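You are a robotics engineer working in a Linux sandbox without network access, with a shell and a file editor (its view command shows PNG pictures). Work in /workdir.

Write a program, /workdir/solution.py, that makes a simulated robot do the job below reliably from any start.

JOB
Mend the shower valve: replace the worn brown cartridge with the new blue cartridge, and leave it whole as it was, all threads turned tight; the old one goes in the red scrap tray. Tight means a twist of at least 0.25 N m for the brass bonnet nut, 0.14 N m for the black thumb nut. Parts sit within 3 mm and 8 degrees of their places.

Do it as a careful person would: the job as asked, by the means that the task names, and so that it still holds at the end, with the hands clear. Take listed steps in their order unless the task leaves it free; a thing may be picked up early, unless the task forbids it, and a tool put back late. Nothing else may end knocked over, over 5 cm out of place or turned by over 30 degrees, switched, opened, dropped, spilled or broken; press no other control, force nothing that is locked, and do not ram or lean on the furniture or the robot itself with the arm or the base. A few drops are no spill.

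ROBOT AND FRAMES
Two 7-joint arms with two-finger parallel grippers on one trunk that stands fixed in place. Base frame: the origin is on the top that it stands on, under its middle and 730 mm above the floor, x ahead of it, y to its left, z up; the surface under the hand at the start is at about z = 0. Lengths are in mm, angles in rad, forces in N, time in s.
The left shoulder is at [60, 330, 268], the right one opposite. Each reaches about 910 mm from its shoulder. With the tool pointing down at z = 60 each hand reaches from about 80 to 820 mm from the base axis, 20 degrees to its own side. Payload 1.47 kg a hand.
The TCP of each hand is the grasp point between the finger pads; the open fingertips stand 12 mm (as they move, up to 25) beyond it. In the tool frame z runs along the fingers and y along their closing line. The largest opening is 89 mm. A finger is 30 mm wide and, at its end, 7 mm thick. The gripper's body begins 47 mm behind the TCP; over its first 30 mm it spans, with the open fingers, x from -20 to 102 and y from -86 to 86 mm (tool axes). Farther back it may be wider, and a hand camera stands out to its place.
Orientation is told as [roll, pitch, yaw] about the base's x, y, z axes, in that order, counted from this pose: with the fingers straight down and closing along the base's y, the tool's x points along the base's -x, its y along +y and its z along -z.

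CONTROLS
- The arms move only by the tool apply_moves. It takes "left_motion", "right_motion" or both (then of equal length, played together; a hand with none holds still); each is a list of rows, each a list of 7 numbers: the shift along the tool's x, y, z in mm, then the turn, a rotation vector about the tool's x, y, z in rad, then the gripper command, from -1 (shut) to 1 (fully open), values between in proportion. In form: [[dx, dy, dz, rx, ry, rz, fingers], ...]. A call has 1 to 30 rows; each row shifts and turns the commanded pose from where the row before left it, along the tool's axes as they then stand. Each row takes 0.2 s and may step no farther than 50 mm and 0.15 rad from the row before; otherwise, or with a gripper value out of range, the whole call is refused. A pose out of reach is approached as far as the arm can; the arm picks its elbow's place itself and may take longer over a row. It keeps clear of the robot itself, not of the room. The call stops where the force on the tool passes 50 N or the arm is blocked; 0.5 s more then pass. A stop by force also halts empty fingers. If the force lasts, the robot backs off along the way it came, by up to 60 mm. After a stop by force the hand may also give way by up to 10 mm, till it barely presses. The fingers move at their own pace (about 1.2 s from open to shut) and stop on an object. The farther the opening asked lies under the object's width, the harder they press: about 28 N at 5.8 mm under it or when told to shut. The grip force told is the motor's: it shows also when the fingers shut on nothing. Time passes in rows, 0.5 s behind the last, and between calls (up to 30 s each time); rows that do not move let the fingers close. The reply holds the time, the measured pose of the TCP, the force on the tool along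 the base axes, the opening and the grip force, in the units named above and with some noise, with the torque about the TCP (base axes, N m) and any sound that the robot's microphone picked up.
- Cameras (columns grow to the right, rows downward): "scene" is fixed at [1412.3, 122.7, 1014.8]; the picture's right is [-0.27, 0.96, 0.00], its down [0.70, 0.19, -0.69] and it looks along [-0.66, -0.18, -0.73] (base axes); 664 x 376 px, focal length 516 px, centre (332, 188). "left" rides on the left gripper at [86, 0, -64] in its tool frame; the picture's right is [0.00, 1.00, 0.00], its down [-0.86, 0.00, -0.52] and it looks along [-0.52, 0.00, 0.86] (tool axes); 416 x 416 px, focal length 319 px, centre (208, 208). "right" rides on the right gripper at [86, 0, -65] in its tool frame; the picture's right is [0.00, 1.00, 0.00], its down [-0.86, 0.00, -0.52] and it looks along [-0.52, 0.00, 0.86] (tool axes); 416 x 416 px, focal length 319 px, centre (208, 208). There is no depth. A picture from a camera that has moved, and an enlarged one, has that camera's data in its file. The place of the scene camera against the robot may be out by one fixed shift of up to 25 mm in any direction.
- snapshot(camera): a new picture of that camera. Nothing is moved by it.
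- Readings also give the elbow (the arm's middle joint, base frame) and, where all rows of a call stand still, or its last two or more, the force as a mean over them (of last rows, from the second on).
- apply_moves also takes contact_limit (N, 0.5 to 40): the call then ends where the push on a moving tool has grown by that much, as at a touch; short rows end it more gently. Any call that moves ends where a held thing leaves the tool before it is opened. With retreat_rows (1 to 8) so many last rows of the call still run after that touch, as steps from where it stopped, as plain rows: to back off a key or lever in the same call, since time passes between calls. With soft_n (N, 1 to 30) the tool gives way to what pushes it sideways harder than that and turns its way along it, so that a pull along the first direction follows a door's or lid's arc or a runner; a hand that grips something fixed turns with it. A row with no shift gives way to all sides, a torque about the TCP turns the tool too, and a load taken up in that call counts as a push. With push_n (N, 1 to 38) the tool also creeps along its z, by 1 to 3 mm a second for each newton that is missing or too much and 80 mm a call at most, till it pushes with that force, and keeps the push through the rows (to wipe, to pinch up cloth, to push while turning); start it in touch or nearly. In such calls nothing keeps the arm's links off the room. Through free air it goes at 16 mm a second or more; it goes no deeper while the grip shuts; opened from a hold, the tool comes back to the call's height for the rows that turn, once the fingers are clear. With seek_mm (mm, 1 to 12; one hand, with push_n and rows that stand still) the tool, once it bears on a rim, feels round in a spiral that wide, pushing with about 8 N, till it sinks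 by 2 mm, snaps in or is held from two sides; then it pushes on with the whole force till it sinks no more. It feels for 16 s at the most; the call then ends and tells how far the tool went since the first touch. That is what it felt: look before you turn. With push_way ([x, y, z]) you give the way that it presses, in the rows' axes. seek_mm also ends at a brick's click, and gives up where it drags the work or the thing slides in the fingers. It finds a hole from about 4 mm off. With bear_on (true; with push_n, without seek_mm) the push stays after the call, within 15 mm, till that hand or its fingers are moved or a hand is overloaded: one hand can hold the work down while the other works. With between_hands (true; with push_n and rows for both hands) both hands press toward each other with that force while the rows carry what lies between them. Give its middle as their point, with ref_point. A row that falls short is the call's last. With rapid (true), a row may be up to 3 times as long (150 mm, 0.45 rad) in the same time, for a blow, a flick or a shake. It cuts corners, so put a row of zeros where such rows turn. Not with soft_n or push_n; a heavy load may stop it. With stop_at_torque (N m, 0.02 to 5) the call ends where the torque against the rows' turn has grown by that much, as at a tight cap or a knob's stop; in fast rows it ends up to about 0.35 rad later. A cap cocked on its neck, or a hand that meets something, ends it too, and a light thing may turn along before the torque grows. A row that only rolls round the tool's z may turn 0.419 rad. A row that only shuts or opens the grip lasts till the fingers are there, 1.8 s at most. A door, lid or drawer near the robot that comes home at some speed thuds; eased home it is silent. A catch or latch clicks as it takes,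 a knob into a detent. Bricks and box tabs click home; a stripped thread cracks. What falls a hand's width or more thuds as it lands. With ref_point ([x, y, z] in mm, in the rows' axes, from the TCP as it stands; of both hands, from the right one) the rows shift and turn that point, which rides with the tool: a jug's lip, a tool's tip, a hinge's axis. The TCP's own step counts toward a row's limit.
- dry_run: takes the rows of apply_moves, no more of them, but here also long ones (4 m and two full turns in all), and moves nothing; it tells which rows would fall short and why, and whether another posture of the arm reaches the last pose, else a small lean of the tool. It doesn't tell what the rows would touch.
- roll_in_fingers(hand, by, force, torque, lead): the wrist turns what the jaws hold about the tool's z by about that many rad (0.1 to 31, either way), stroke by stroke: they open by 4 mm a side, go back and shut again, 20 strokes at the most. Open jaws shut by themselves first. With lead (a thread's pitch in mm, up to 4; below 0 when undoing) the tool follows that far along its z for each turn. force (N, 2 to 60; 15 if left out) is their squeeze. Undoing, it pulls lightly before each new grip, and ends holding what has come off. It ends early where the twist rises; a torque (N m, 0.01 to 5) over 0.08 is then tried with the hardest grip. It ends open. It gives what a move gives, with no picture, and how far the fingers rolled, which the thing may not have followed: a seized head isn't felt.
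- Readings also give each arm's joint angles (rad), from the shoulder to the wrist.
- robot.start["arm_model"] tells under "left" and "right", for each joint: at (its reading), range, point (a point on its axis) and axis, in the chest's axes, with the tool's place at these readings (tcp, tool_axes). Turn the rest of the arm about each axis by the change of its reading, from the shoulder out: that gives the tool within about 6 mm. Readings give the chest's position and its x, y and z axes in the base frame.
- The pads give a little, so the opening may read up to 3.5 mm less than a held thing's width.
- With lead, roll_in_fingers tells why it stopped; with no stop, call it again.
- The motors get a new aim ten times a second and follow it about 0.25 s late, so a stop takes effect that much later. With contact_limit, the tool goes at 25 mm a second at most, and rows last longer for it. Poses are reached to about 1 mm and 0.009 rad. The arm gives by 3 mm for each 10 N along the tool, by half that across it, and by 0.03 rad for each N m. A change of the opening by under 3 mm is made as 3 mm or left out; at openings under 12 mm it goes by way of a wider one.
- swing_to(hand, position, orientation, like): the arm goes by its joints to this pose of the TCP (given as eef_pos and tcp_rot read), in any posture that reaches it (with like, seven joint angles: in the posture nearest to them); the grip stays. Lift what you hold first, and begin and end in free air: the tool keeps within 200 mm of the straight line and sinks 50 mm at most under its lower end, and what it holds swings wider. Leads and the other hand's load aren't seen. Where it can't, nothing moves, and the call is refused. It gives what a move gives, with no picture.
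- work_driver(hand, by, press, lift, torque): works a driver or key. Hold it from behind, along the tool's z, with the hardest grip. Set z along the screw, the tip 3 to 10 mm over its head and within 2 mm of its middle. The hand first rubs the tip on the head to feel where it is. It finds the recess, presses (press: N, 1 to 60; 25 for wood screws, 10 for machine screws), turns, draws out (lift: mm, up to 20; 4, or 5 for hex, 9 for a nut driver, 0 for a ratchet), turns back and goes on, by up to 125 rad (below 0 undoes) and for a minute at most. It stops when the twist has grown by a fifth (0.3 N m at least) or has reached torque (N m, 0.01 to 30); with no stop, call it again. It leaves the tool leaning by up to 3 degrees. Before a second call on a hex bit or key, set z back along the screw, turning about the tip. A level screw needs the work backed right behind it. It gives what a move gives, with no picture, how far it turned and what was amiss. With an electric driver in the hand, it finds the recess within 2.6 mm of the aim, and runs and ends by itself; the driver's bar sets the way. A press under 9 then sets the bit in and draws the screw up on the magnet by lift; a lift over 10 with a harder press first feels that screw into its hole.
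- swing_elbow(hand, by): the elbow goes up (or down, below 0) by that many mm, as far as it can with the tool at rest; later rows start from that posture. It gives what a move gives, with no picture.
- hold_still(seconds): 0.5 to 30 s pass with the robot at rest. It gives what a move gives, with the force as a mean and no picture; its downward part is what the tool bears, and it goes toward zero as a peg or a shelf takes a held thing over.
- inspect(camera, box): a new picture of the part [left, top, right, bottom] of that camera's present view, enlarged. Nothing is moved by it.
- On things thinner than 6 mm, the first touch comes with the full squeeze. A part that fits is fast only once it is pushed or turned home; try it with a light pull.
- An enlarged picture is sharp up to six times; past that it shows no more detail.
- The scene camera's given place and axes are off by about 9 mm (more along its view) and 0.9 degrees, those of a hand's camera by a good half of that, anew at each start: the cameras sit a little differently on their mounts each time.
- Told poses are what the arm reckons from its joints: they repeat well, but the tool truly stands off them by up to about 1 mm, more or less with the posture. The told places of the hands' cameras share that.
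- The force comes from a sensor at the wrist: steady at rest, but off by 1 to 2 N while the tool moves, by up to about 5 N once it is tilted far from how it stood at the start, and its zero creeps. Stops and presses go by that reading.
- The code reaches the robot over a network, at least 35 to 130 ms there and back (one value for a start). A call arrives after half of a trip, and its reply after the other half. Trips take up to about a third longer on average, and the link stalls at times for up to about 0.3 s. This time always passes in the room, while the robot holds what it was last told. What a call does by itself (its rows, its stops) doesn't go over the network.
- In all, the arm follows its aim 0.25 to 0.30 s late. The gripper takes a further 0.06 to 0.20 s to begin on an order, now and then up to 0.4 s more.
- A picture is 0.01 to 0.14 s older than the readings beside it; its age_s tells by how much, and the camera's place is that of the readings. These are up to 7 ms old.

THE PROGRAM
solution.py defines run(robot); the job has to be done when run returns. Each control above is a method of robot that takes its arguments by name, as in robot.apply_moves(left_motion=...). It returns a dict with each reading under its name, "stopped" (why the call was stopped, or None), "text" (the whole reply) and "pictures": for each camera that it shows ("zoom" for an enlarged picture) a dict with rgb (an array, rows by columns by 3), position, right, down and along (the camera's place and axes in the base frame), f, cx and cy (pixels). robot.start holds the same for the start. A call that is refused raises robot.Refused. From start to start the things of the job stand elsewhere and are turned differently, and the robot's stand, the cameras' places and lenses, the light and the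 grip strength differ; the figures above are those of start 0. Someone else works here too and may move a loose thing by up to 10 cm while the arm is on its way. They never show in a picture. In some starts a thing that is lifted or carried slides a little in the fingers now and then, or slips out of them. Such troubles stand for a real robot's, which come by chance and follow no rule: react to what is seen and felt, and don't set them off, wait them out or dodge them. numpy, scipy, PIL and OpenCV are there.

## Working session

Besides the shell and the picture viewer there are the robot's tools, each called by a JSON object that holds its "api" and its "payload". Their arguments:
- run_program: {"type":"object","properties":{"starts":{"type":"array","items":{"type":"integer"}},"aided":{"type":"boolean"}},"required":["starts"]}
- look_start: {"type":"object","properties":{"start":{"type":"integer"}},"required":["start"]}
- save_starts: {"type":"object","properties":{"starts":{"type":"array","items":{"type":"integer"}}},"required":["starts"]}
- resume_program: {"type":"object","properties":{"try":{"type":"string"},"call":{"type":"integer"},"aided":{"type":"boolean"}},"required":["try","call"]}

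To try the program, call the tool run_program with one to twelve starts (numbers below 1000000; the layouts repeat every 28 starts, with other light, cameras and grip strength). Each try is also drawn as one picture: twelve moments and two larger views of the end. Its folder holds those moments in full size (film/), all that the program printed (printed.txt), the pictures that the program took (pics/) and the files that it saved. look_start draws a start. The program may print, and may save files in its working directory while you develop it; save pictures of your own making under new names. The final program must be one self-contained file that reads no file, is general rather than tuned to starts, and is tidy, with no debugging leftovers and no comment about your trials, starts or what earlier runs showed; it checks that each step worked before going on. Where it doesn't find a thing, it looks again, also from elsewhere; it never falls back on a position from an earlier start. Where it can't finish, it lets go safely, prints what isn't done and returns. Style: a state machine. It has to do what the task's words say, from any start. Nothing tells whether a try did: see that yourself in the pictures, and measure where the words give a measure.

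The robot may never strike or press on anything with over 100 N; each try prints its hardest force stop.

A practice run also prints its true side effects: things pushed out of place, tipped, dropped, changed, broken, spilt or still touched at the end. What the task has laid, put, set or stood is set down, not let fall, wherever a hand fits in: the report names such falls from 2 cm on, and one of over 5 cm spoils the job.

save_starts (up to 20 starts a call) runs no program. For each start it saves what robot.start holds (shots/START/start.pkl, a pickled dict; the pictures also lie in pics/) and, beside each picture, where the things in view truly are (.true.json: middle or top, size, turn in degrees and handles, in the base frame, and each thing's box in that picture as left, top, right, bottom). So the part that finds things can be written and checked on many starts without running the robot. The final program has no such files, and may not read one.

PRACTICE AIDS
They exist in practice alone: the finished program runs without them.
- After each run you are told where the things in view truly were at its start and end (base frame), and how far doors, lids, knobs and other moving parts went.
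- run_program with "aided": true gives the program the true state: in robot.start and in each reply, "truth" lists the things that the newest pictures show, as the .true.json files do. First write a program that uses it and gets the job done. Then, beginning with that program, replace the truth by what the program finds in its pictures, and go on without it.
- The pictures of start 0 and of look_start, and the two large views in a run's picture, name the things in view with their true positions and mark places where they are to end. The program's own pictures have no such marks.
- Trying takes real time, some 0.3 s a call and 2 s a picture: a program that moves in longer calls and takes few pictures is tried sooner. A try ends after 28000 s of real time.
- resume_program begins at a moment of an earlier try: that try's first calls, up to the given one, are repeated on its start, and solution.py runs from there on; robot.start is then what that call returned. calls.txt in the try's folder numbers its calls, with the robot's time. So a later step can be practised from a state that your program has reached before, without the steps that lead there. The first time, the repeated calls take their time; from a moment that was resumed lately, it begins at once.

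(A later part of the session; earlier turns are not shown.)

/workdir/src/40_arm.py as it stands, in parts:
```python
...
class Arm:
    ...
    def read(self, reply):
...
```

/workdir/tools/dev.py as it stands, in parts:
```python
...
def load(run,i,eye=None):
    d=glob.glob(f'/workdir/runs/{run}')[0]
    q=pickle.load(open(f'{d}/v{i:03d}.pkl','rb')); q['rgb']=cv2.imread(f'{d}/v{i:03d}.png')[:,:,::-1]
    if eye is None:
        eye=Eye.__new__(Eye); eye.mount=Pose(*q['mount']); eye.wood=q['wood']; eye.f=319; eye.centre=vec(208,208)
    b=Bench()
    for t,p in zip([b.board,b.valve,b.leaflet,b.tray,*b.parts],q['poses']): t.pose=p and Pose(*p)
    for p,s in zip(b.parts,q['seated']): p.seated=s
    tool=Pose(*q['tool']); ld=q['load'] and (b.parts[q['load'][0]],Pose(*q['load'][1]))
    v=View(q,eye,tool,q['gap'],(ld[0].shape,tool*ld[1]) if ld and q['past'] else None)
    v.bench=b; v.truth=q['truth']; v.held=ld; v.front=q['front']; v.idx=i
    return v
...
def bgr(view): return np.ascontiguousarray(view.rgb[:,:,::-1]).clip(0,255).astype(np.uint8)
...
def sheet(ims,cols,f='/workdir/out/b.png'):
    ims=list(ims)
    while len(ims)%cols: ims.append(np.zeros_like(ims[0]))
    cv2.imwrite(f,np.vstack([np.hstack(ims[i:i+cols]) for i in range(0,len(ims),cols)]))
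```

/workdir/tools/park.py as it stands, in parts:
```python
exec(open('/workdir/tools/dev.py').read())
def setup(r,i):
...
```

{"api": "run_program", "payload": {"starts": [50,51,52,53,54,55,60,75,56,57,64,69]}}

```text
start 50: the program ran to its end; ended at 1483 s after 469 calls; force stops 0; side effects: none; picture: runs/031_start50/film.png
truly, at the start (base frame, mm): new blue cartridge middle [449.0, -23.0, 60.0], turned -35.0 degrees; white shower knob middle [523.0, -106.0, 155.0], turned 45.0 degrees; nickel cover plate middle [523.0, -106.0, 127.0], turned 45.0 degrees; black thumb nut middle [481.0, -148.0, 128.0], turned 45.0 degrees; black thumb nut middle [566.0, -64.0, 128.0], turned 45.0 degrees; red scrap tray top [813.0, 28.0, 16.0], turned 45.0 degrees; leaflet middle [347.0, 75.0, 133.0], turned 46.0 degrees; shower valve middle [523.0, -106.0, 74.0], turned 45.0 degrees; shower valve board middle [559.0, -141.0, 12.0], turned 45.0 degrees
truly, at the end (base frame, mm): new blue cartridge middle [522.0, -107.0, 107.0], turned -35.0 degrees; white shower knob middle [522.0, -106.0, 155.0], turned 45.0 degrees; nickel cover plate middle [522.0, -107.0, 127.0], turned 45.0 degrees; black thumb nut middle [480.0, -149.0, 128.0], turned -63.0 degrees; black thumb nut middle [565.0, -64.0, 128.0], turned 21.0 degrees; worn brown cartridge middle [820.0, 28.0, 30.0], turned 165.0 degrees; red scrap tray top [813.0, 28.0, 16.0], turned 45.0 degrees; red scrap tray middle [813.0, 28.0, 27.0], turned 45.0 degrees; shower valve middle [522.0, -107.0, 74.0], turned 45.0 degrees; shower valve board middle [559.0, -141.0, 12.0], turned 45.0 degrees
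-0.505, 0.171, 2.312] F [0.7, 0.2, -0.4] gap 0.0 J 0.3 0.6 0.1 1.3 0.1 0.7 1.1 E -3/209
    tray share 0.48
  fit_tray [812.78  32.05  27.  ] -> True cpu0.1
  tray_is_filled -> True cpu0.1
== finish [] call 468 t1481 wall3916
    #469 t1483 apply4 [769.8, -91.9, 328.9] [-0.502, 0.169, 2.313] F [0.8, 0.1, -0.1] gap 0.0 J 0.3 0.6 0.0 1.1 0.1 0.9 1.1 E -1/212
.........................................................................................................................................................................................................................................................................................................................................................................................................................................................................................................................................................................................................................................................................................................................................................................................................................................................................................................................................................................................................................................................................................................................................................................................................................................................................................................................................................................................................................................................................................................................................................................................................................................................................................................................................................................................................................................................................................................................................................................................................................................................................................................................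...........................................................
END calls 469 t 1483.2 wall 3918 cpu 40

start 51: the program ran to its end; ended at 1491 s after 462 calls; force stops 0; side effects: none; picture: runs/031_start51/film.png
truly, at the start (base frame, mm): new blue cartridge middle [473.0, -19.0, 60.0], turned -70.0 degrees; white shower knob middle [523.0, -106.0, 155.0], turned 45.0 degrees; nickel cover plate middle [523.0, -106.0, 127.0], turned 45.0 degrees; black thumb nut middle [481.0, -149.0, 128.0], turned 45.0 degrees; black thumb nut middle [566.0, -64.0, 128.0], turned 45.0 degrees; red scrap tray top [694.0, 158.0, 16.0], turned 79.0 degrees; leaflet middle [340.0, 77.0, 133.0], turned 45.0 degrees; shower valve middle [523.0, -106.0, 74.0], turned 45.0 degrees; shower valve board middle [559.0, -141.0, 12.0], turned 45.0 degrees
truly, at the end (base frame, mm): new blue cartridge middle [524.0, -106.0, 107.0], turned -40.0 degrees; white shower knob middle [524.0, -106.0, 155.0], turned 46.0 degrees; nickel cover plate middle [524.0, -106.0, 127.0], turned 45.0 degrees; black thumb nut middle [481.0, -149.0, 128.0], turned 26.0 degrees; black thumb nut middle [566.0, -64.0, 128.0], turned -30.0 degrees; worn brown cartridge middle [682.0, 165.0, 30.0], turned -172.0 degrees; red scrap tray top [694.0, 158.0, 16.0], turned 79.0 degrees; red scrap tray middle [694.0, 158.0, 27.0], turned 79.0 degrees; shower valve middle [524.0, -106.0, 74.0], turned 45.0 degrees; shower valve board middle [559.0, -141.0, 12.0], turned 45.0 degrees; leaflet middle [340.0, 77.0, 133.0], turned 45.0 degrees
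-0.239, -0.094, 1.841] F [1.3, 0.0, 0.7] gap 0.0 J 0.5 0.7 0.0 1.1 0.0 1.1 1.8 E -1/198
    tray share 0.61
  fit_tray [696.15 160.94  27.  ] -> True cpu0.1
  tray_is_filled -> True cpu0.2
== finish [] call 461 t1489 wall3986
    #462 t1491 apply4 [673.6, 24.0, 328.2] [-0.239, -0.096, 1.843] F [0.8, -0.1, 0.0] gap 0.0 J 0.5 0.7 0.0 0.8 0.0 1.4 1.8 E -0/182
.........................................................................................................................................................................................................................................................................................................................................................................................................................................................................................................................................................................................................................................................................................................................................................................................................................................................................................................................................................................................................................................................................................................................................................................................................................................................................................................................................................................................................................................................................................................................................................................................................................................................................................................................................................................................................................................................................................................................................................................................................................................................................................................................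...........................................................
END calls 462 t 1490.9 wall 3988 cpu 55

start 52: the program ran to its end; ended at 1395 s after 447 calls; force stops 0; side effects: none; picture: runs/031_start52/film.png
truly, at the start (base frame, mm): new blue cartridge middle [517.0, -28.0, 60.0], turned 89.0 degrees; white shower knob middle [594.0, -106.0, 155.0], turned 45.0 degrees; nickel cover plate middle [594.0, -106.0, 127.0], turned 45.0 degrees; black thumb nut middle [552.0, -148.0, 128.0], turned 45.0 degrees; black thumb nut middle [636.0, -64.0, 128.0], turned 45.0 degrees; red scrap tray top [884.0, 28.0, 16.0], turned 45.0 degrees; leaflet middle [405.0, 83.0, 133.0], turned 49.0 degrees; shower valve middle [594.0, -106.0, 74.0], turned 45.0 degrees; shower valve board middle [629.0, -141.0, 12.0], turned 45.0 degrees
truly, at the end (base frame, mm): new blue cartridge middle [595.0, -106.0, 107.0], turned 89.0 degrees; white shower knob middle [595.0, -106.0, 155.0], turned 45.0 degrees; nickel cover plate middle [595.0, -106.0, 127.0], turned 45.0 degrees; black thumb nut middle [552.0, -149.0, 128.0], turned -23.0 degrees; black thumb nut middle [637.0, -64.0, 128.0], turned -36.0 degrees; worn brown cartridge middle [885.0, 36.0, 30.0], turned 94.0 degrees; red scrap tray top [884.0, 28.0, 16.0], turned 45.0 degrees; red scrap tray middle [884.0, 28.0, 27.0], turned 45.0 degrees; shower valve middle [595.0, -106.0, 74.0], turned 45.0 degrees; shower valve board middle [629.0, -141.0, 12.0], turned 45.0 degrees; light bulb middle [-14.0, 622.0, 202.0], turned 135.0 degrees; radio tuning knob middle [56.0, 760.0, 206.0], turned to 0.0 degrees (shut 0.0, open 270.0)
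truly, parts that move: radio tuning knob turns from 0 (shut) to 270 (open) degrees: 0 at the start, 0 to 0 on the way, 0 at the end
, -0.077, 1.854] F [-0.1, -0.6, 1.4] gap 0.0 J 0.3 0.7 -0.1 1.2 0.2 0.7 1.5 E 11/179
    tray share 0.45
  fit_tray [882.67  31.05  27.  ] -> True cpu0.1
  tray_is_filled -> True cpu0.1
== finish [] call 446 t1393 wall3803
    #447 t1395 apply5 [802.1, -111.1, 329.4] [-0.518, -0.075, 1.853] F [-0.1, -0.3, 1.8] gap 0.0 J 0.3 0.8 -0.1 0.9 0.2 1.0 1.5 E 8/176
....................................................................................................................................................................................................................................................................................................................................................................................................................................................................................................................................................................................................................................................................................................................................................................................................................................................................................................................................................................................................................................................................................................................................................................................................................................................................................................................................................................................................................................................................................................................................................................................................................................................................................................................................................................................................................................................................................................................................................................................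................................................................................................................................................................................................
END calls 447 t 1394.9 wall 3805 cpu 30

start 53: the program ran to its end; ended at 1415 s after 435 calls; force stops 0; side effects: none; picture: runs/031_start53/film.png
truly, at the start (base frame, mm): new blue cartridge middle [585.0, 105.0, 60.0], turned 99.0 degrees; white shower knob middle [523.0, -106.0, 155.0], turned 45.0 degrees; nickel cover plate middle [523.0, -106.0, 127.0], turned 45.0 degrees; black thumb nut middle [481.0, -148.0, 128.0], turned 45.0 degrees; black thumb nut middle [566.0, -64.0, 128.0], turned 45.0 degrees; red scrap tray top [813.0, 28.0, 16.0], turned 45.0 degrees; leaflet middle [335.0, 82.0, 133.0], turned 39.0 degrees; shower valve middle [523.0, -106.0, 74.0], turned 45.0 degrees; shower valve board middle [559.0, -141.0, 12.0], turned 45.0 degrees
truly, at the end (base frame, mm): new blue cartridge middle [524.0, -106.0, 107.0], turned 99.0 degrees; white shower knob middle [524.0, -106.0, 155.0], turned 46.0 degrees; nickel cover plate middle [524.0, -106.0, 127.0], turned 45.0 degrees; black thumb nut middle [481.0, -148.0, 128.0], turned -18.0 degrees; black thumb nut middle [566.0, -64.0, 128.0], turned -37.0 degrees; worn brown cartridge middle [821.0, 33.0, 30.0], turned 166.0 degrees; red scrap tray top [813.0, 28.0, 16.0], turned 45.0 degrees; red scrap tray middle [813.0, 28.0, 27.0], turned 45.0 degrees; shower valve middle [524.0, -106.0, 74.0], turned 45.0 degrees; shower valve board middle [559.0, -141.0, 12.0], turned 45.0 degrees
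.494, 0.166, 2.316] F [-1.5, 1.3, -0.6] gap 0.0 J 0.3 0.6 0.0 1.3 0.1 0.7 1.0 E -2/211
    tray share 0.50
  fit_tray [813.33  32.52  27.  ] -> True cpu0.1
  tray_is_filled -> True cpu0.1
== finish [] call 434 t1414 wall3769
    #435 t1415 apply3 [770.1, -99.9, 330.2] [-0.496, 0.166, 2.316] F [-1.2, 1.2, -0.2] gap 0.0 J 0.3 0.6 0.0 1.1 0.1 0.9 1.1 E -1/212
.........................................................................................................................................................................................................................................................................................................................................................................................................................................................................................................................................................................................................................................................................................................................................................................................................................................................................................................................................................................................................................................................................................................................................................................................................................................................................................................................................................................................................................................................................................................................................................................................................................................................................................................................................................................................................................................................................................................................................................................................................................................................................................................................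...........................................................
END calls 435 t 1415.3 wall 3771 cpu 31

start 54: the program ran to its end; ended at 1586 s after 492 calls; force stops 0; side effects: none; picture: runs/031_start54/film.png
truly, at the start (base frame, mm): new blue cartridge middle [459.0, 55.0, 40.0], turned 153.0 degrees; white shower knob middle [523.0, -106.0, 155.0], turned 45.0 degrees; nickel cover plate middle [523.0, -106.0, 127.0], turned 45.0 degrees; black thumb nut middle [481.0, -148.0, 128.0], turned 45.0 degrees; black thumb nut middle [566.0, -64.0, 128.0], turned 45.0 degrees; red scrap tray top [813.0, 28.0, 16.0], turned 45.0 degrees; leaflet middle [340.0, 77.0, 133.0], turned 45.0 degrees; shower valve middle [523.0, -106.0, 74.0], turned 45.0 degrees
truly, at the end (base frame, mm): new blue cartridge middle [524.0, -106.0, 107.0], turned 147.0 degrees; white shower knob middle [524.0, -106.0, 156.0], turned 76.0 degrees; nickel cover plate middle [524.0, -106.0, 127.0], turned 45.0 degrees; black thumb nut middle [566.0, -64.0, 128.0], turned -36.0 degrees; worn brown cartridge middle [817.0, 31.0, 30.0], turned 165.0 degrees; red scrap tray top [813.0, 28.0, 16.0], turned 45.0 degrees; red scrap tray middle [813.0, 28.0, 27.0], turned 45.0 degrees; shower valve middle [524.0, -106.0, 74.0], turned 45.0 degrees; shower valve board middle [559.0, -141.0, 12.0], turned 45.0 degrees
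1, 0.164, 2.311] F [-0.2, -0.3, 0.0] gap 0.0 J 0.2 0.6 0.2 1.3 -0.1 0.7 1.1 E -17/210
    tray share 0.49
  fit_tray [812.45  31.5   27.  ] -> True cpu0.1
  tray_is_filled -> True cpu0.1
== finish [] call 491 t1584 wall4090
    #492 t1586 apply4 [764.8, -85.8, 330.4] [-0.501, 0.167, 2.313] F [-0.2, 0.0, 0.1] gap 0.0 J 0.2 0.6 0.2 1.1 -0.1 0.9 1.1 E -14/214
.........................................................................................................................................................................................................................................................................................................................................................................................................................................................................................................................................................................................................................................................................................................................................................................................................................................................................................................................................................................................................................................................................................................................................................................................................................................................................................................................................................................................................................................................................................................................................................................................................................................................................................................................................................................................................................................................................................................................................................................................................................................................................................................................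...........................................................
END calls 492 t 1586.2 wall 4093 cpu 84

start 55: the program ran to its end; ended at 1439 s after 432 calls; force stops 0; side effects: none; picture: runs/031_start55/film.png
truly, at the start (base frame, mm): new blue cartridge middle [595.0, 94.0, 60.0], turned 88.0 degrees; white shower knob middle [523.0, -106.0, 155.0], turned 45.0 degrees; nickel cover plate middle [523.0, -106.0, 127.0], turned 45.0 degrees; black thumb nut middle [481.0, -148.0, 128.0], turned 45.0 degrees; black thumb nut middle [566.0, -64.0, 128.0], turned 45.0 degrees; red scrap tray top [813.0, 28.0, 16.0], turned 45.0 degrees; leaflet middle [337.0, 85.0, 133.0], turned 41.0 degrees; shower valve middle [523.0, -106.0, 74.0], turned 45.0 degrees; shower valve board middle [559.0, -141.0, 12.0], turned 45.0 degrees
truly, at the end (base frame, mm): new blue cartridge middle [524.0, -106.0, 107.0], turned 89.0 degrees; white shower knob middle [524.0, -106.0, 155.0], turned 45.0 degrees; nickel cover plate middle [524.0, -106.0, 127.0], turned 45.0 degrees; black thumb nut middle [481.0, -149.0, 128.0], turned -24.0 degrees; black thumb nut middle [566.0, -64.0, 128.0], turned -37.0 degrees; worn brown cartridge middle [810.0, 37.0, 30.0], turned 164.0 degrees; red scrap tray top [813.0, 28.0, 16.0], turned 45.0 degrees; red scrap tray middle [813.0, 28.0, 27.0], turned 45.0 degrees; shower valve middle [524.0, -106.0, 74.0], turned 45.0 degrees; shower valve board middle [559.0, -141.0, 12.0], turned 45.0 degrees
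truly, parts that move: radio tuning knob turns from 0 (shut) to 270 (open) degrees: 0 at the start, 0 to 0 on the way, 0 at the end
-0.497, 0.166, 2.311] F [-1.1, 0.1, 0.1] gap 0.0 J 0.3 0.6 0.0 1.3 0.1 0.7 1.1 E -1/205
    tray share 0.50
  fit_tray [813.05  32.37  27.  ] -> True cpu0.1
  tray_is_filled -> True cpu0.1
== finish [] call 431 t1437 wall3791
    #432 t1439 apply3 [774.0, -91.9, 328.6] [-0.497, 0.166, 2.311] F [-1.0, 0.1, 0.2] gap 0.0 J 0.3 0.6 0.0 1.1 0.1 0.9 1.1 E -1/206
....................................................................................................................................................................................................................................................................................................................................................................................................................................................................................................................................................................................................................................................................................................................................................................................................................................................................................................................................................................................................................................................................................................................................................................................................................................................................................................................................................................................................................................................................................................................................................................................................................................................................................................................................................................................................................................................................................................................................................................................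................................................................................................................................................................................................
END calls 432 t 1438.7 wall 3793 cpu 30

start 60: the program ran to its end; ended at 1573 s after 499 calls; force stops 0; side effects: none; picture: runs/031_start60/film.png
truly, at the start (base frame, mm): new blue cartridge middle [462.0, 204.0, 60.0], turned -68.0 degrees; white shower knob middle [382.0, 35.0, 155.0], turned 45.0 degrees; brass bonnet nut middle [382.0, 35.0, 101.0], turned 45.0 degrees; nickel cover plate middle [382.0, 35.0, 127.0], turned 45.0 degrees; black thumb nut middle [340.0, -7.0, 128.0], turned 45.0 degrees; black thumb nut middle [424.0, 78.0, 128.0], turned 45.0 degrees; red scrap tray top [672.0, 170.0, 16.0], turned 45.0 degrees; leaflet middle [245.0, 177.0, 162.0], turned 73.0 degrees; shower valve middle [382.0, 35.0, 74.0], turned 45.0 degrees; shower valve board middle [417.0, 0.0, 12.0], turned 45.0 degrees
truly, at the end (base frame, mm): new blue cartridge middle [382.0, 35.0, 107.0], turned -68.0 degrees; white shower knob middle [383.0, 35.0, 155.0], turned 29.0 degrees; brass bonnet nut middle [382.0, 35.0, 101.0], turned -39.0 degrees; nickel cover plate middle [382.0, 35.0, 127.0], turned 45.0 degrees; black thumb nut middle [340.0, -8.0, 128.0], turned -37.0 degrees; black thumb nut middle [425.0, 77.0, 128.0], turned -86.0 degrees; worn brown cartridge middle [684.0, 154.0, 30.0], turned 155.0 degrees; red scrap tray top [672.0, 170.0, 16.0], turned 45.0 degrees; red scrap tray middle [672.0, 170.0, 27.0], turned 45.0 degrees; shower valve middle [382.0, 35.0, 74.0], turned 45.0 degrees; shower valve board middle [417.0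, 0.0, 12.0], turned 45.0 degrees
, -0.112, 1.845] F [-1.3, -0.8, 0.4] gap 0.0 J 0.4 0.6 0.3 1.2 -0.1 1.1 1.9 E -22/212
    tray share 0.47
  fit_tray [671.41 172.8   27.  ] -> True cpu0.1
  tray_is_filled -> True cpu0.1
== finish [] call 498 t1572 wall4182
    #499 t1573 apply3 [653.4, 32.5, 329.0] [-0.241, -0.11, 1.845] F [-1.6, -0.9, 0.2] gap 0.0 J 0.4 0.6 0.3 1.0 -0.1 1.3 1.9 E -17/205
.......................................................................................................................................................................................................................................................................................................................................................................................................................................................................................................................................................................................................................................................................................................................................................................................................................................................................................................................................................................................................................................................................................................................................................................................................................................................................................................................................................................................................................................................................................................................................................................................................................................................................................................................................................................................................................................................................................................................................................................................................................................................................................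.............................................................................................
END calls 499 t 1573.2 wall 4184 cpu 81

start 75: the program ran to its end; ended at 1476 s after 467 calls; force stops 0; side effects: none; picture: runs/031_start75/film.png
truly, at the start (base frame, mm): new blue cartridge middle [369.0, 164.0, 60.0], turned 53.0 degrees; white shower knob middle [382.0, 35.0, 155.0], turned 45.0 degrees; nickel cover plate middle [382.0, 35.0, 127.0], turned 45.0 degrees; black thumb nut middle [339.0, -7.0, 128.0], turned 45.0 degrees; black thumb nut middle [424.0, 78.0, 128.0], turned 45.0 degrees; red scrap tray top [561.0, 151.0, 16.0], turned -31.0 degrees; leaflet middle [194.0, 221.0, 133.0], turned 46.0 degrees; shower valve middle [382.0, 35.0, 74.0], turned 45.0 degrees; red scrap tray middle [561.0, 151.0, 27.0], turned -31.0 degrees; shower valve board middle [417.0, 0.0, 12.0], turned 45.0 degrees
truly, at the end (base frame, mm): new blue cartridge middle [382.0, 35.0, 107.0], turned 24.0 degrees; white shower knob middle [382.0, 35.0, 155.0], turned 45.0 degrees; nickel cover plate middle [382.0, 35.0, 127.0], turned 45.0 degrees; black thumb nut middle [339.0, -7.0, 128.0], turned -39.0 degrees; black thumb nut middle [424.0, 77.0, 128.0], turned -55.0 degrees; worn brown cartridge middle [549.0, 142.0, 30.0], turned -141.0 degrees; red scrap tray top [561.0, 151.0, 16.0], turned -32.0 degrees; red scrap tray middle [561.0, 151.0, 27.0], turned -32.0 degrees; shower valve middle [382.0, 35.0, 74.0], turned 45.0 degrees; shower valve board middle [417.0, 0.0, 12.0], turned 45.0 degrees
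[-0.002, 0.0, 1.828] F [-0.2, 0.3, -0.2] gap 0.0 J 0.6 0.7 0.1 0.9 -0.1 1.5 2.0 E -6/192
    tray share 0.52
  fit_tray [560.33 155.27  27.  ] -> True cpu0.1
  tray_is_filled -> True cpu0.2
== finish [] call 466 t1475 wall3837
    #467 t1476 apply3 [567.9, 41.9, 329.2] [-0.002, 0.0, 1.828] F [-0.5, 0.3, -1.2] gap 0.0 J 0.6 0.6 0.1 0.8 -0.1 1.6 2.0 E -5/203
.........................................................................................................................................................................................................................................................................................................................................................................................................................................................................................................................................................................................................................................................................................................................................................................................................................................................................................................................................................................................................................................................................................................................................................................................................................................................................................................................................................................................................................................................................................................................................................................................................................................................................................................................................................................................................................................................................................................................................................................................................................................................................................................................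...........................................................
END calls 467 t 1476.5 wall 3839 cpu 33

start 56: the program ran to its end; ended at 1421 s after 437 calls; force stops 0; side effects: none; picture: runs/031_start56/film.png
truly, at the start (base frame, mm): new blue cartridge middle [602.0, 57.0, 60.0], turned 79.0 degrees; white shower knob middle [523.0, -106.0, 155.0], turned 45.0 degrees; nickel cover plate middle [523.0, -106.0, 127.0], turned 45.0 degrees; black thumb nut middle [481.0, -148.0, 128.0], turned 45.0 degrees; black thumb nut middle [566.0, -64.0, 128.0], turned 45.0 degrees; red scrap tray top [813.0, 28.0, 16.0], turned 45.0 degrees; leaflet middle [350.0, 67.0, 133.0], turned 46.0 degrees; shower valve middle [523.0, -106.0, 74.0], turned 45.0 degrees; shower valve board middle [559.0, -141.0, 12.0], turned 45.0 degrees
truly, at the end (base frame, mm): new blue cartridge middle [523.0, -106.0, 107.0], turned 79.0 degrees; white shower knob middle [523.0, -106.0, 155.0], turned 45.0 degrees; nickel cover plate middle [523.0, -106.0, 127.0], turned 45.0 degrees; black thumb nut middle [480.0, -149.0, 128.0], turned -23.0 degrees; black thumb nut middle [565.0, -64.0, 128.0], turned -37.0 degrees; worn brown cartridge middle [827.0, 28.0, 30.0], turned 165.0 degrees; red scrap tray top [813.0, 28.0, 16.0], turned 45.0 degrees; red scrap tray middle [813.0, 28.0, 27.0], turned 45.0 degrees; shower valve middle [523.0, -106.0, 74.0], turned 45.0 degrees; shower valve board middle [559.0, -141.0, 12.0], turned 45.0 degrees
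.501, 0.161, 2.309] F [-1.2, -1.5, 0.7] gap 0.0 J 0.3 0.6 0.0 1.3 0.1 0.7 1.0 E -2/210
    tray share 0.49
  fit_tray [815.2   32.14  27.  ] -> True cpu0.1
  tray_is_filled -> True cpu0.1
== finish [] call 436 t1420 wall3814
    #437 t1421 apply4 [769.2, -96.4, 329.8] [-0.503, 0.162, 2.309] F [-1.5, -1.3, 0.9] gap 0.0 J 0.3 0.6 0.0 1.1 0.1 0.9 1.1 E -1/213
.........................................................................................................................................................................................................................................................................................................................................................................................................................................................................................................................................................................................................................................................................................................................................................................................................................................................................................................................................................................................................................................................................................................................................................................................................................................................................................................................................................................................................................................................................................................................................................................................................................................................................................................................................................................................................................................................................................................................................................................................................................................................................................................................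...........................................................
END calls 437 t 1421.3 wall 3816 cpu 31

start 57: the program ran to its end; ended at 1448 s after 444 calls; force stops 0; side effects: none; picture: runs/031_start57/film.png
truly, at the start (base frame, mm): new blue cartridge middle [605.0, 111.0, 60.0], turned 90.0 degrees; white shower knob middle [523.0, -106.0, 155.0], turned 45.0 degrees; nickel cover plate middle [523.0, -106.0, 127.0], turned 45.0 degrees; black thumb nut middle [481.0, -148.0, 128.0], turned 45.0 degrees; black thumb nut middle [566.0, -64.0, 128.0], turned 45.0 degrees; red scrap tray top [813.0, 28.0, 16.0], turned 45.0 degrees; leaflet middle [326.0, 86.0, 133.0], turned 44.0 degrees; shower valve middle [523.0, -106.0, 74.0], turned 45.0 degrees; shower valve board middle [559.0, -141.0, 12.0], turned 45.0 degrees
truly, at the end (base frame, mm): new blue cartridge middle [524.0, -106.0, 107.0], turned 90.0 degrees; white shower knob middle [524.0, -105.0, 155.0], turned 46.0 degrees; nickel cover plate middle [524.0, -106.0, 127.0], turned 45.0 degrees; black thumb nut middle [566.0, -63.0, 128.0], turned -37.0 degrees; worn brown cartridge middle [827.0, 27.0, 30.0], turned 170.0 degrees; red scrap tray top [813.0, 28.0, 16.0], turned 45.0 degrees; red scrap tray middle [813.0, 28.0, 27.0], turned 45.0 degrees; shower valve middle [524.0, -106.0, 74.0], turned 45.0 degrees; shower valve board middle [559.0, -141.0, 12.0], turned 45.0 degrees
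6] [-0.5, 0.168, 2.316] F [0.6, 0.2, -0.2] gap 0.0 J 0.3 0.6 0.0 1.3 0.1 0.7 1.0 E -2/207
    tray share 0.51
  fit_tray [813.5   32.99  27.  ] -> True cpu0.1
  tray_is_filled -> True cpu0.2
== finish [] call 443 t1446 wall3832
    #444 t1448 apply4 [770.3, -92.0, 330.0] [-0.5, 0.168, 2.316] F [0.6, 0.1, -0.1] gap 0.0 J 0.3 0.6 0.0 1.1 0.1 0.9 1.1 E -1/210
.........................................................................................................................................................................................................................................................................................................................................................................................................................................................................................................................................................................................................................................................................................................................................................................................................................................................................................................................................................................................................................................................................................................................................................................................................................................................................................................................................................................................................................................................................................................................................................................................................................................................................................................................................................................................................................................................................................................................................................................................................................................................................................................................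...........................................................
END calls 444 t 1447.9 wall 3835 cpu 31

start 64: the program ran to its end; ended at 1618 s after 507 calls; force stops 0; side effects: none; picture: runs/031_start64/film.png
truly, at the start (base frame, mm): new blue cartridge middle [557.0, 95.0, 33.0], turned -152.0 degrees; white shower knob middle [594.0, -106.0, 155.0], turned 45.0 degrees; nickel cover plate middle [594.0, -106.0, 127.0], turned 45.0 degrees; black thumb nut middle [552.0, -148.0, 128.0], turned 45.0 degrees; black thumb nut middle [636.0, -64.0, 128.0], turned 45.0 degrees; red scrap tray top [884.0, 28.0, 16.0], turned 45.0 degrees; leaflet middle [393.0, 93.0, 133.0], turned 45.0 degrees; shower valve middle [594.0, -106.0, 74.0], turned 45.0 degrees
truly, at the end (base frame, mm): new blue cartridge middle [594.0, -107.0, 107.0], turned -170.0 degrees; white shower knob middle [594.0, -106.0, 155.0], turned 45.0 degrees; nickel cover plate middle [594.0, -107.0, 127.0], turned 45.0 degrees; black thumb nut middle [552.0, -149.0, 128.0], turned -24.0 degrees; black thumb nut middle [636.0, -64.0, 128.0], turned -23.0 degrees; worn brown cartridge middle [878.0, 50.0, 30.0], turned 106.0 degrees; red scrap tray top [884.0, 28.0, 16.0], turned 45.0 degrees; red scrap tray middle [884.0, 28.0, 27.0], turned 45.0 degrees; shower valve middle [594.0, -107.0, 74.0], turned 45.0 degrees; shower valve board middle [629.0, -141.0, 12.0], turned 45.0 degrees; light bulb middle [-14.0, 622.0, 202.0], turned 135.0 degrees; radio tuning knob middle [56.0, 760.0, 206.0], turned to 0.0 degrees (shut 0.0, open 270.0); radio volume knob middle [28.0, 797.0, 206.0], turned to 0.0 degrees (shut 0.0, open 270.0)
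truly, parts that move: radio tuning knob turns from 0 (shut) to 270 (open) degrees: 0 at the start, 0 to 0 on the way, 0 at the end; radio volume knob turns from 0 (shut) to 270 (open) degrees: 0 at the start, 0 to 0 on the way, 0 at the end
515, -0.075, 1.859] F [-0.3, -0.2, 0.0] gap 0.0 J 0.3 0.8 -0.1 1.1 0.2 0.8 1.5 E 10/173
    tray share 0.46
  fit_tray [882.87  31.3   27.  ] -> True cpu0.1
  tray_is_filled -> True cpu0.1
== finish [] call 506 t1616 wall4151
    #507 t1618 apply4 [806.4, -106.5, 329.8] [-0.52, -0.073, 1.85] F [0.0, 0.3, -0.1] gap 0.0 J 0.3 0.8 -0.1 0.8 0.2 1.0 1.5 E 6/166
......................................................................................................................................................................................................................................................................................................................................................................................................................................................................................................................................................................................................................................................................................................................................................................................................................................................................................................................................................................................................................................................................................................................................................................................................................................................................................................................................................................................................................................................................................................................................................................................................................................................................................................................................................................................................................................................................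..............................................................................................................................................................................................................................................................................................................
END calls 507 t 1617.8 wall 4154 cpu 39

start 69: the program ran to its end; ended at 1560 s after 482 calls; force stops 0; side effects: none; picture: runs/031_start69/film.png
truly, at the start (base frame, mm): new blue cartridge middle [561.0, 228.0, 41.0], turned -30.0 degrees; white shower knob middle [523.0, -35.0, 155.0], turned 45.0 degrees; nickel cover plate middle [523.0, -35.0, 127.0], turned 45.0 degrees; black thumb nut middle [481.0, -78.0, 128.0], turned 45.0 degrees; black thumb nut middle [566.0, 7.0, 128.0], turned 45.0 degrees; red scrap tray top [813.0, 99.0, 16.0], turned 45.0 degrees; leaflet middle [345.0, 149.0, 133.0], turned 45.0 degrees; shower valve middle [523.0, -35.0, 74.0], turned 45.0 degrees
truly, at the end (base frame, mm): new blue cartridge middle [523.0, -36.0, 107.0], turned -132.0 degrees; white shower knob middle [523.0, -35.0, 155.0], turned 50.0 degrees; nickel cover plate middle [523.0, -36.0, 127.0], turned 45.0 degrees; black thumb nut middle [566.0, 7.0, 128.0], turned 22.0 degrees; worn brown cartridge middle [805.0, 119.0, 30.0], turned -27.0 degrees; red scrap tray top [813.0, 99.0, 16.0], turned 45.0 degrees; red scrap tray middle [813.0, 99.0, 27.0], turned 45.0 degrees; shower valve middle [523.0, -36.0, 74.0], turned 45.0 degrees; shower valve board middle [559.0, -71.0, 12.0], turned 45.0 degrees
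 [-0.506, 0.131, 2.328] F [0.7, 0.2, -0.1] gap 0.0 J 0.3 0.7 0.0 1.1 0.1 0.8 1.1 E 0/187
    tray share 0.45
  fit_tray [813.   102.79  27.  ] -> True cpu0.1
  tray_is_filled -> True cpu0.1
== finish [] call 481 t1558 wall3992
    #482 t1560 apply3 [774.1, -44.7, 330.5] [-0.508, 0.133, 2.328] F [0.6, 0.3, 0.3] gap 0.0 J 0.4 0.7 0.0 0.9 0.1 1.0 1.1 E -0/184
.........................................................................................................................................................................................................................................................................................................................................................................................................................................................................................................................................................................................................................................................................................................................................................................................................................................................................................................................................................................................................................................................................................................................................................................................................................................................................................................................................................................................................................................................................................................................................................................................................................................................................................................................................................................................................................................................................................................................................................................................................................................................................................................................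...........................................................
END calls 482 t 1559.5 wall 3995 cpu 44
```

```bash
cd /workdir; grep -E '^(Not done|Traceback|(survey|take_off|pick_up|turn_upright|put_aside|park|scrap|check_tray|fit_on|check_seat|back_off|give_up),)' runs/031_start*/printed.txt | cut -c10-150; for d in runs/031_start*; do echo -n "${d#runs/} tight:"; grep -c TIGHT $d/printed.txt | tr '\n' ' '; echo -n " snap:"; grep -c "heard: snap" $d/printed.txt | tr '\n' ' '; echo -n " other sounds: "; grep -o "heard: .*" $d/printed.txt | grep -v "snap\|pop" | sort | uniq -c | tr '\n' ' '; echo; done
cat > /tmp/a.py <<'E'
exec(open('/workdir/tools/dev.py').read())
import os
ims=[]
for s in (54,57,69,60,64,50):
    r=f'031_start{s}'; n=max(int(f[1:4]) for f in os.listdir('/workdir/runs/'+r) if f.endswith('.pkl'))
    im=cv2.resize(bgr(load(r,n-1)),(420,420),interpolation=cv2.INTER_AREA); cv2.putText(im,str(s),(5,25),0,0.8,(0,255,255),2); ims.append(im)
sheet(ims,3)
E
python /tmp/a.py
```

```text
start50/printed.txt:pick_up, black thumb nut: the fingers touched something on the way in
start50/printed.txt:fit_on, black thumb nut: it slipped out of the fingers
start51/printed.txt:fit_on, cover plate: it slipped out of the fingers
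start54/printed.txt:pick_up, knob: the fingers shut to 0 mm, not on it
start60/printed.txt:fit_on, knob: it slipped out of the fingers
start60/printed.txt:pick_up, knob: the fingers shut to 0 mm, not on it
start64/printed.txt:fit_on, brass bonnet nut: the arm did not get where it was sent
start64/printed.txt:take_off, brass bonnet nut: the arm did not get where it was sent
start75/printed.txt:check_tray, worn cartridge: the tray is not to be made out
031_start50 tight:6  snap:1  other sounds: 
031_start51 tight:6  snap:1  other sounds:       1 heard: thud r7: the held thing left the tool 
031_start52 tight:6  snap:1  other sounds: 
031_start53 tight:6  snap:1  other sounds: 
031_start54 tight:6  snap:1  other sounds: 
031_start55 tight:6  snap:1  other sounds: 
031_start56 tight:6  snap:1  other sounds: 
031_start57 tight:6  snap:1  other sounds: 
031_start60 tight:6  snap:1  other sounds: 
031_start64 tight:6  snap:1  other sounds: 
031_start69 tight:6  snap:1  other sounds: 
031_start75 tight:6  snap:1  other sounds: 
```

View /workdir/out/b.png

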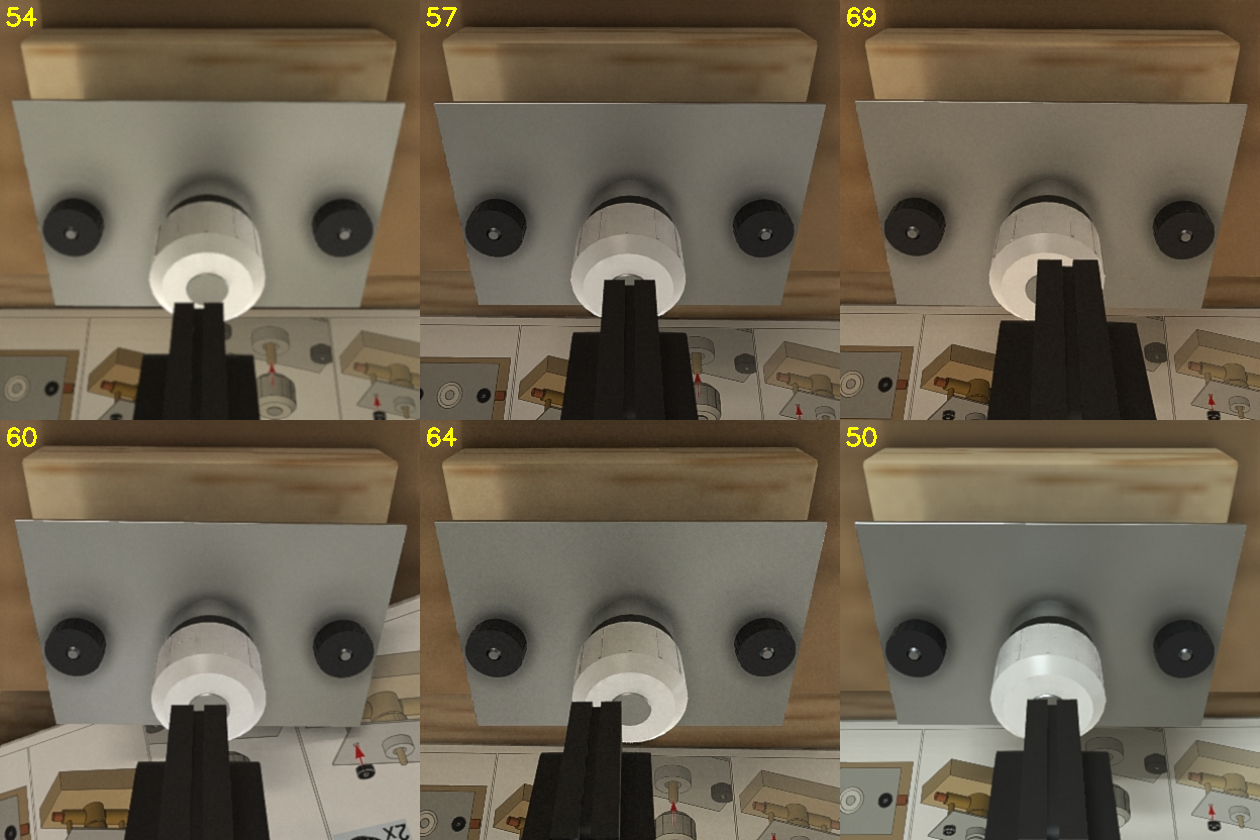

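```bash
cd /workdir && ls && ls runs | tail -15 && cat tools/lg.sh && grep -nE '^(Not done|Traceback|(survey|take_off|pick_up|turn_upright|put_aside|park|scrap|check_tray|fit_on|check_seat|back_off|give_up),)' runs/031_start64/printed.txt runs/031_start75/printed.txt
```

```text
out
pics
runs
shots
solution.py
src
src_bak_025
src_bak_027
src_bak_029
start0
tools
030_start49
030_start63
030_start66
031_start50
031_start51
031_start52
031_start53
031_start54
031_start55
031_start56
031_start57
031_start60
031_start64
031_start69
031_start75
#!/bin/bash
# lg.sh run from to
sed -e 's/the force on the tool changed by as much.*/TOUCH/' -e 's/stopped in row//' -e 's/(right hand)://' -e 's/ hardest press of base, trunk or arm so far:/ HP/' -e 's/stops so far:/ST/' -e 's/ j7 [-0-9.]*//' -e 's/ cpu0\..//' -e 's/tilt0.0@0 //' -e 's/  */ /g' /workdir/runs/$1/printed.txt | sed -n "/$2/,/${3:-END}/p" | cut -c1-${W:-220}
runs/031_start64/printed.txt:298:fit_on, brass bonnet nut: the arm did not get where it was sent
runs/031_start64/printed.txt:304:take_off, brass bonnet nut: the arm did not get where it was sent
runs/031_start75/printed.txt:223:check_tray, worn cartridge: the tray is not to be made out
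```

```bash
cd /workdir && wc -l src/* && cat src/00_head.py src/1*.py
```

```text
   16 src/00_head.py
  109 src/10_geom.py
  158 src/20_shape.py
   88 src/25_things.py
  284 src/30_view.py
  159 src/40_arm.py
  108 src/50_bench.py
  137 src/55_guess.py
  295 src/60_look.py
  431 src/70_hand.py
  215 src/80_job.py
 2000 total
"""Mends the shower valve with the right arm and its hand camera.

Every thing is a small solid model. Colour says roughly where it is; fitting the model's edges
to the pictures says exactly where. The same models keep the hand clear of what stands about.
The job itself is the state machine in class Job. Lengths are in mm, angles in rad, forces in N.
"""
import copy
import re
from functools import cached_property, lru_cache
from itertools import islice, product

import cv2
import numpy as np
from scipy.optimize import least_squares
from scipy.spatial.transform import Rotation

# ---------------------------------------------------------------- geometry

X, Y, Z = np.eye(3)
DOWN = np.diag([-1.0, 1.0, -1.0])       # tool axes at roll = pitch = yaw = 0
DEGREE = np.pi / 180


def vec(*values):
    return np.array(values, float)


def unit(v):
    return v / (np.linalg.norm(v, axis=-1, keepdims=True) + 1e-12)


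def norm(v):
    return float(np.linalg.norm(v))


def rot(axis_angle):
    return cv2.Rodrigues(np.array(axis_angle, float))[0]


def rotvec(R):
    return Rotation.from_matrix(R).as_rotvec()


def wrap(angle):
    return (angle + np.pi) % (2 * np.pi) - np.pi


def bearing(v):
    return float(np.arctan2(v[1], v[0]))


def heading(angle):
    return vec(np.cos(angle), np.sin(angle), 0)


def flat(v):
    return vec(v[0], v[1], 0)


def around(count):
    return np.arange(count) * 2 * np.pi / count


def shifts(farthest, step):
    """A grid of level shifts, the shortest first."""
    steps = np.arange(-farthest, farthest + 1, step)
    return sorted((vec(x, y, 0) for x in steps for y in steps), key=norm)


def angle_between(a, b):
    return float(np.arctan2(norm(np.cross(a, b)), np.dot(a, b)))


def swing(a, b):
    """The least rotation that takes direction a to direction b."""
    axis = np.cross(a, b)
    if norm(axis) < 1e-9:
        axis = np.cross(a, X if abs(a[0]) < 0.9 else Y)
    return rot(unit(axis) * angle_between(a, b))


def hand_axes(side, lean=0.0):
    """Tool axes with the camera toward bearing `side`; `lean` tips the fingers that way."""
    return rot(heading(side - np.pi / 2) * lean) @ rot(Z * (side + np.pi)) @ DOWN


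class Pose:
    """A place and three axes. Calling it maps its own points to the outer frame."""

    def __init__(self, p, R=None):
        self.p = np.array(p, float)
        self.R = np.eye(3) if R is None else np.array(R, float)

    def __call__(self, points):
        return np.asarray(points, float) @ self.R.T + self.p

    def __mul__(self, other):
        return Pose(self(other.p), self.R @ other.R)

    def local(self, points):
        return (np.asarray(points, float) - self.p) @ self.R

    def inverse(self):
        return Pose(-self.p @ self.R, self.R.T)

    def shifted(self, shift):
        return Pose(self.p + shift, self.R)

    def raised_to(self, z):
        return self.shifted(Z * max(0.0, z - self.p[2]))

    def nudged(self, twist, pivot=(0, 0, 0)):
        """Shifted by twist[:3] and turned by twist[3:] about one of its own points."""
        R = rot(twist[3:]) @ self.R
        return Pose(self(pivot) + twist[:3] - R @ pivot, R)

    @property
    def axis(self):
        return self.R[:, 2]

    @property
    def tilt(self):
        return angle_between(self.axis, Z)
```

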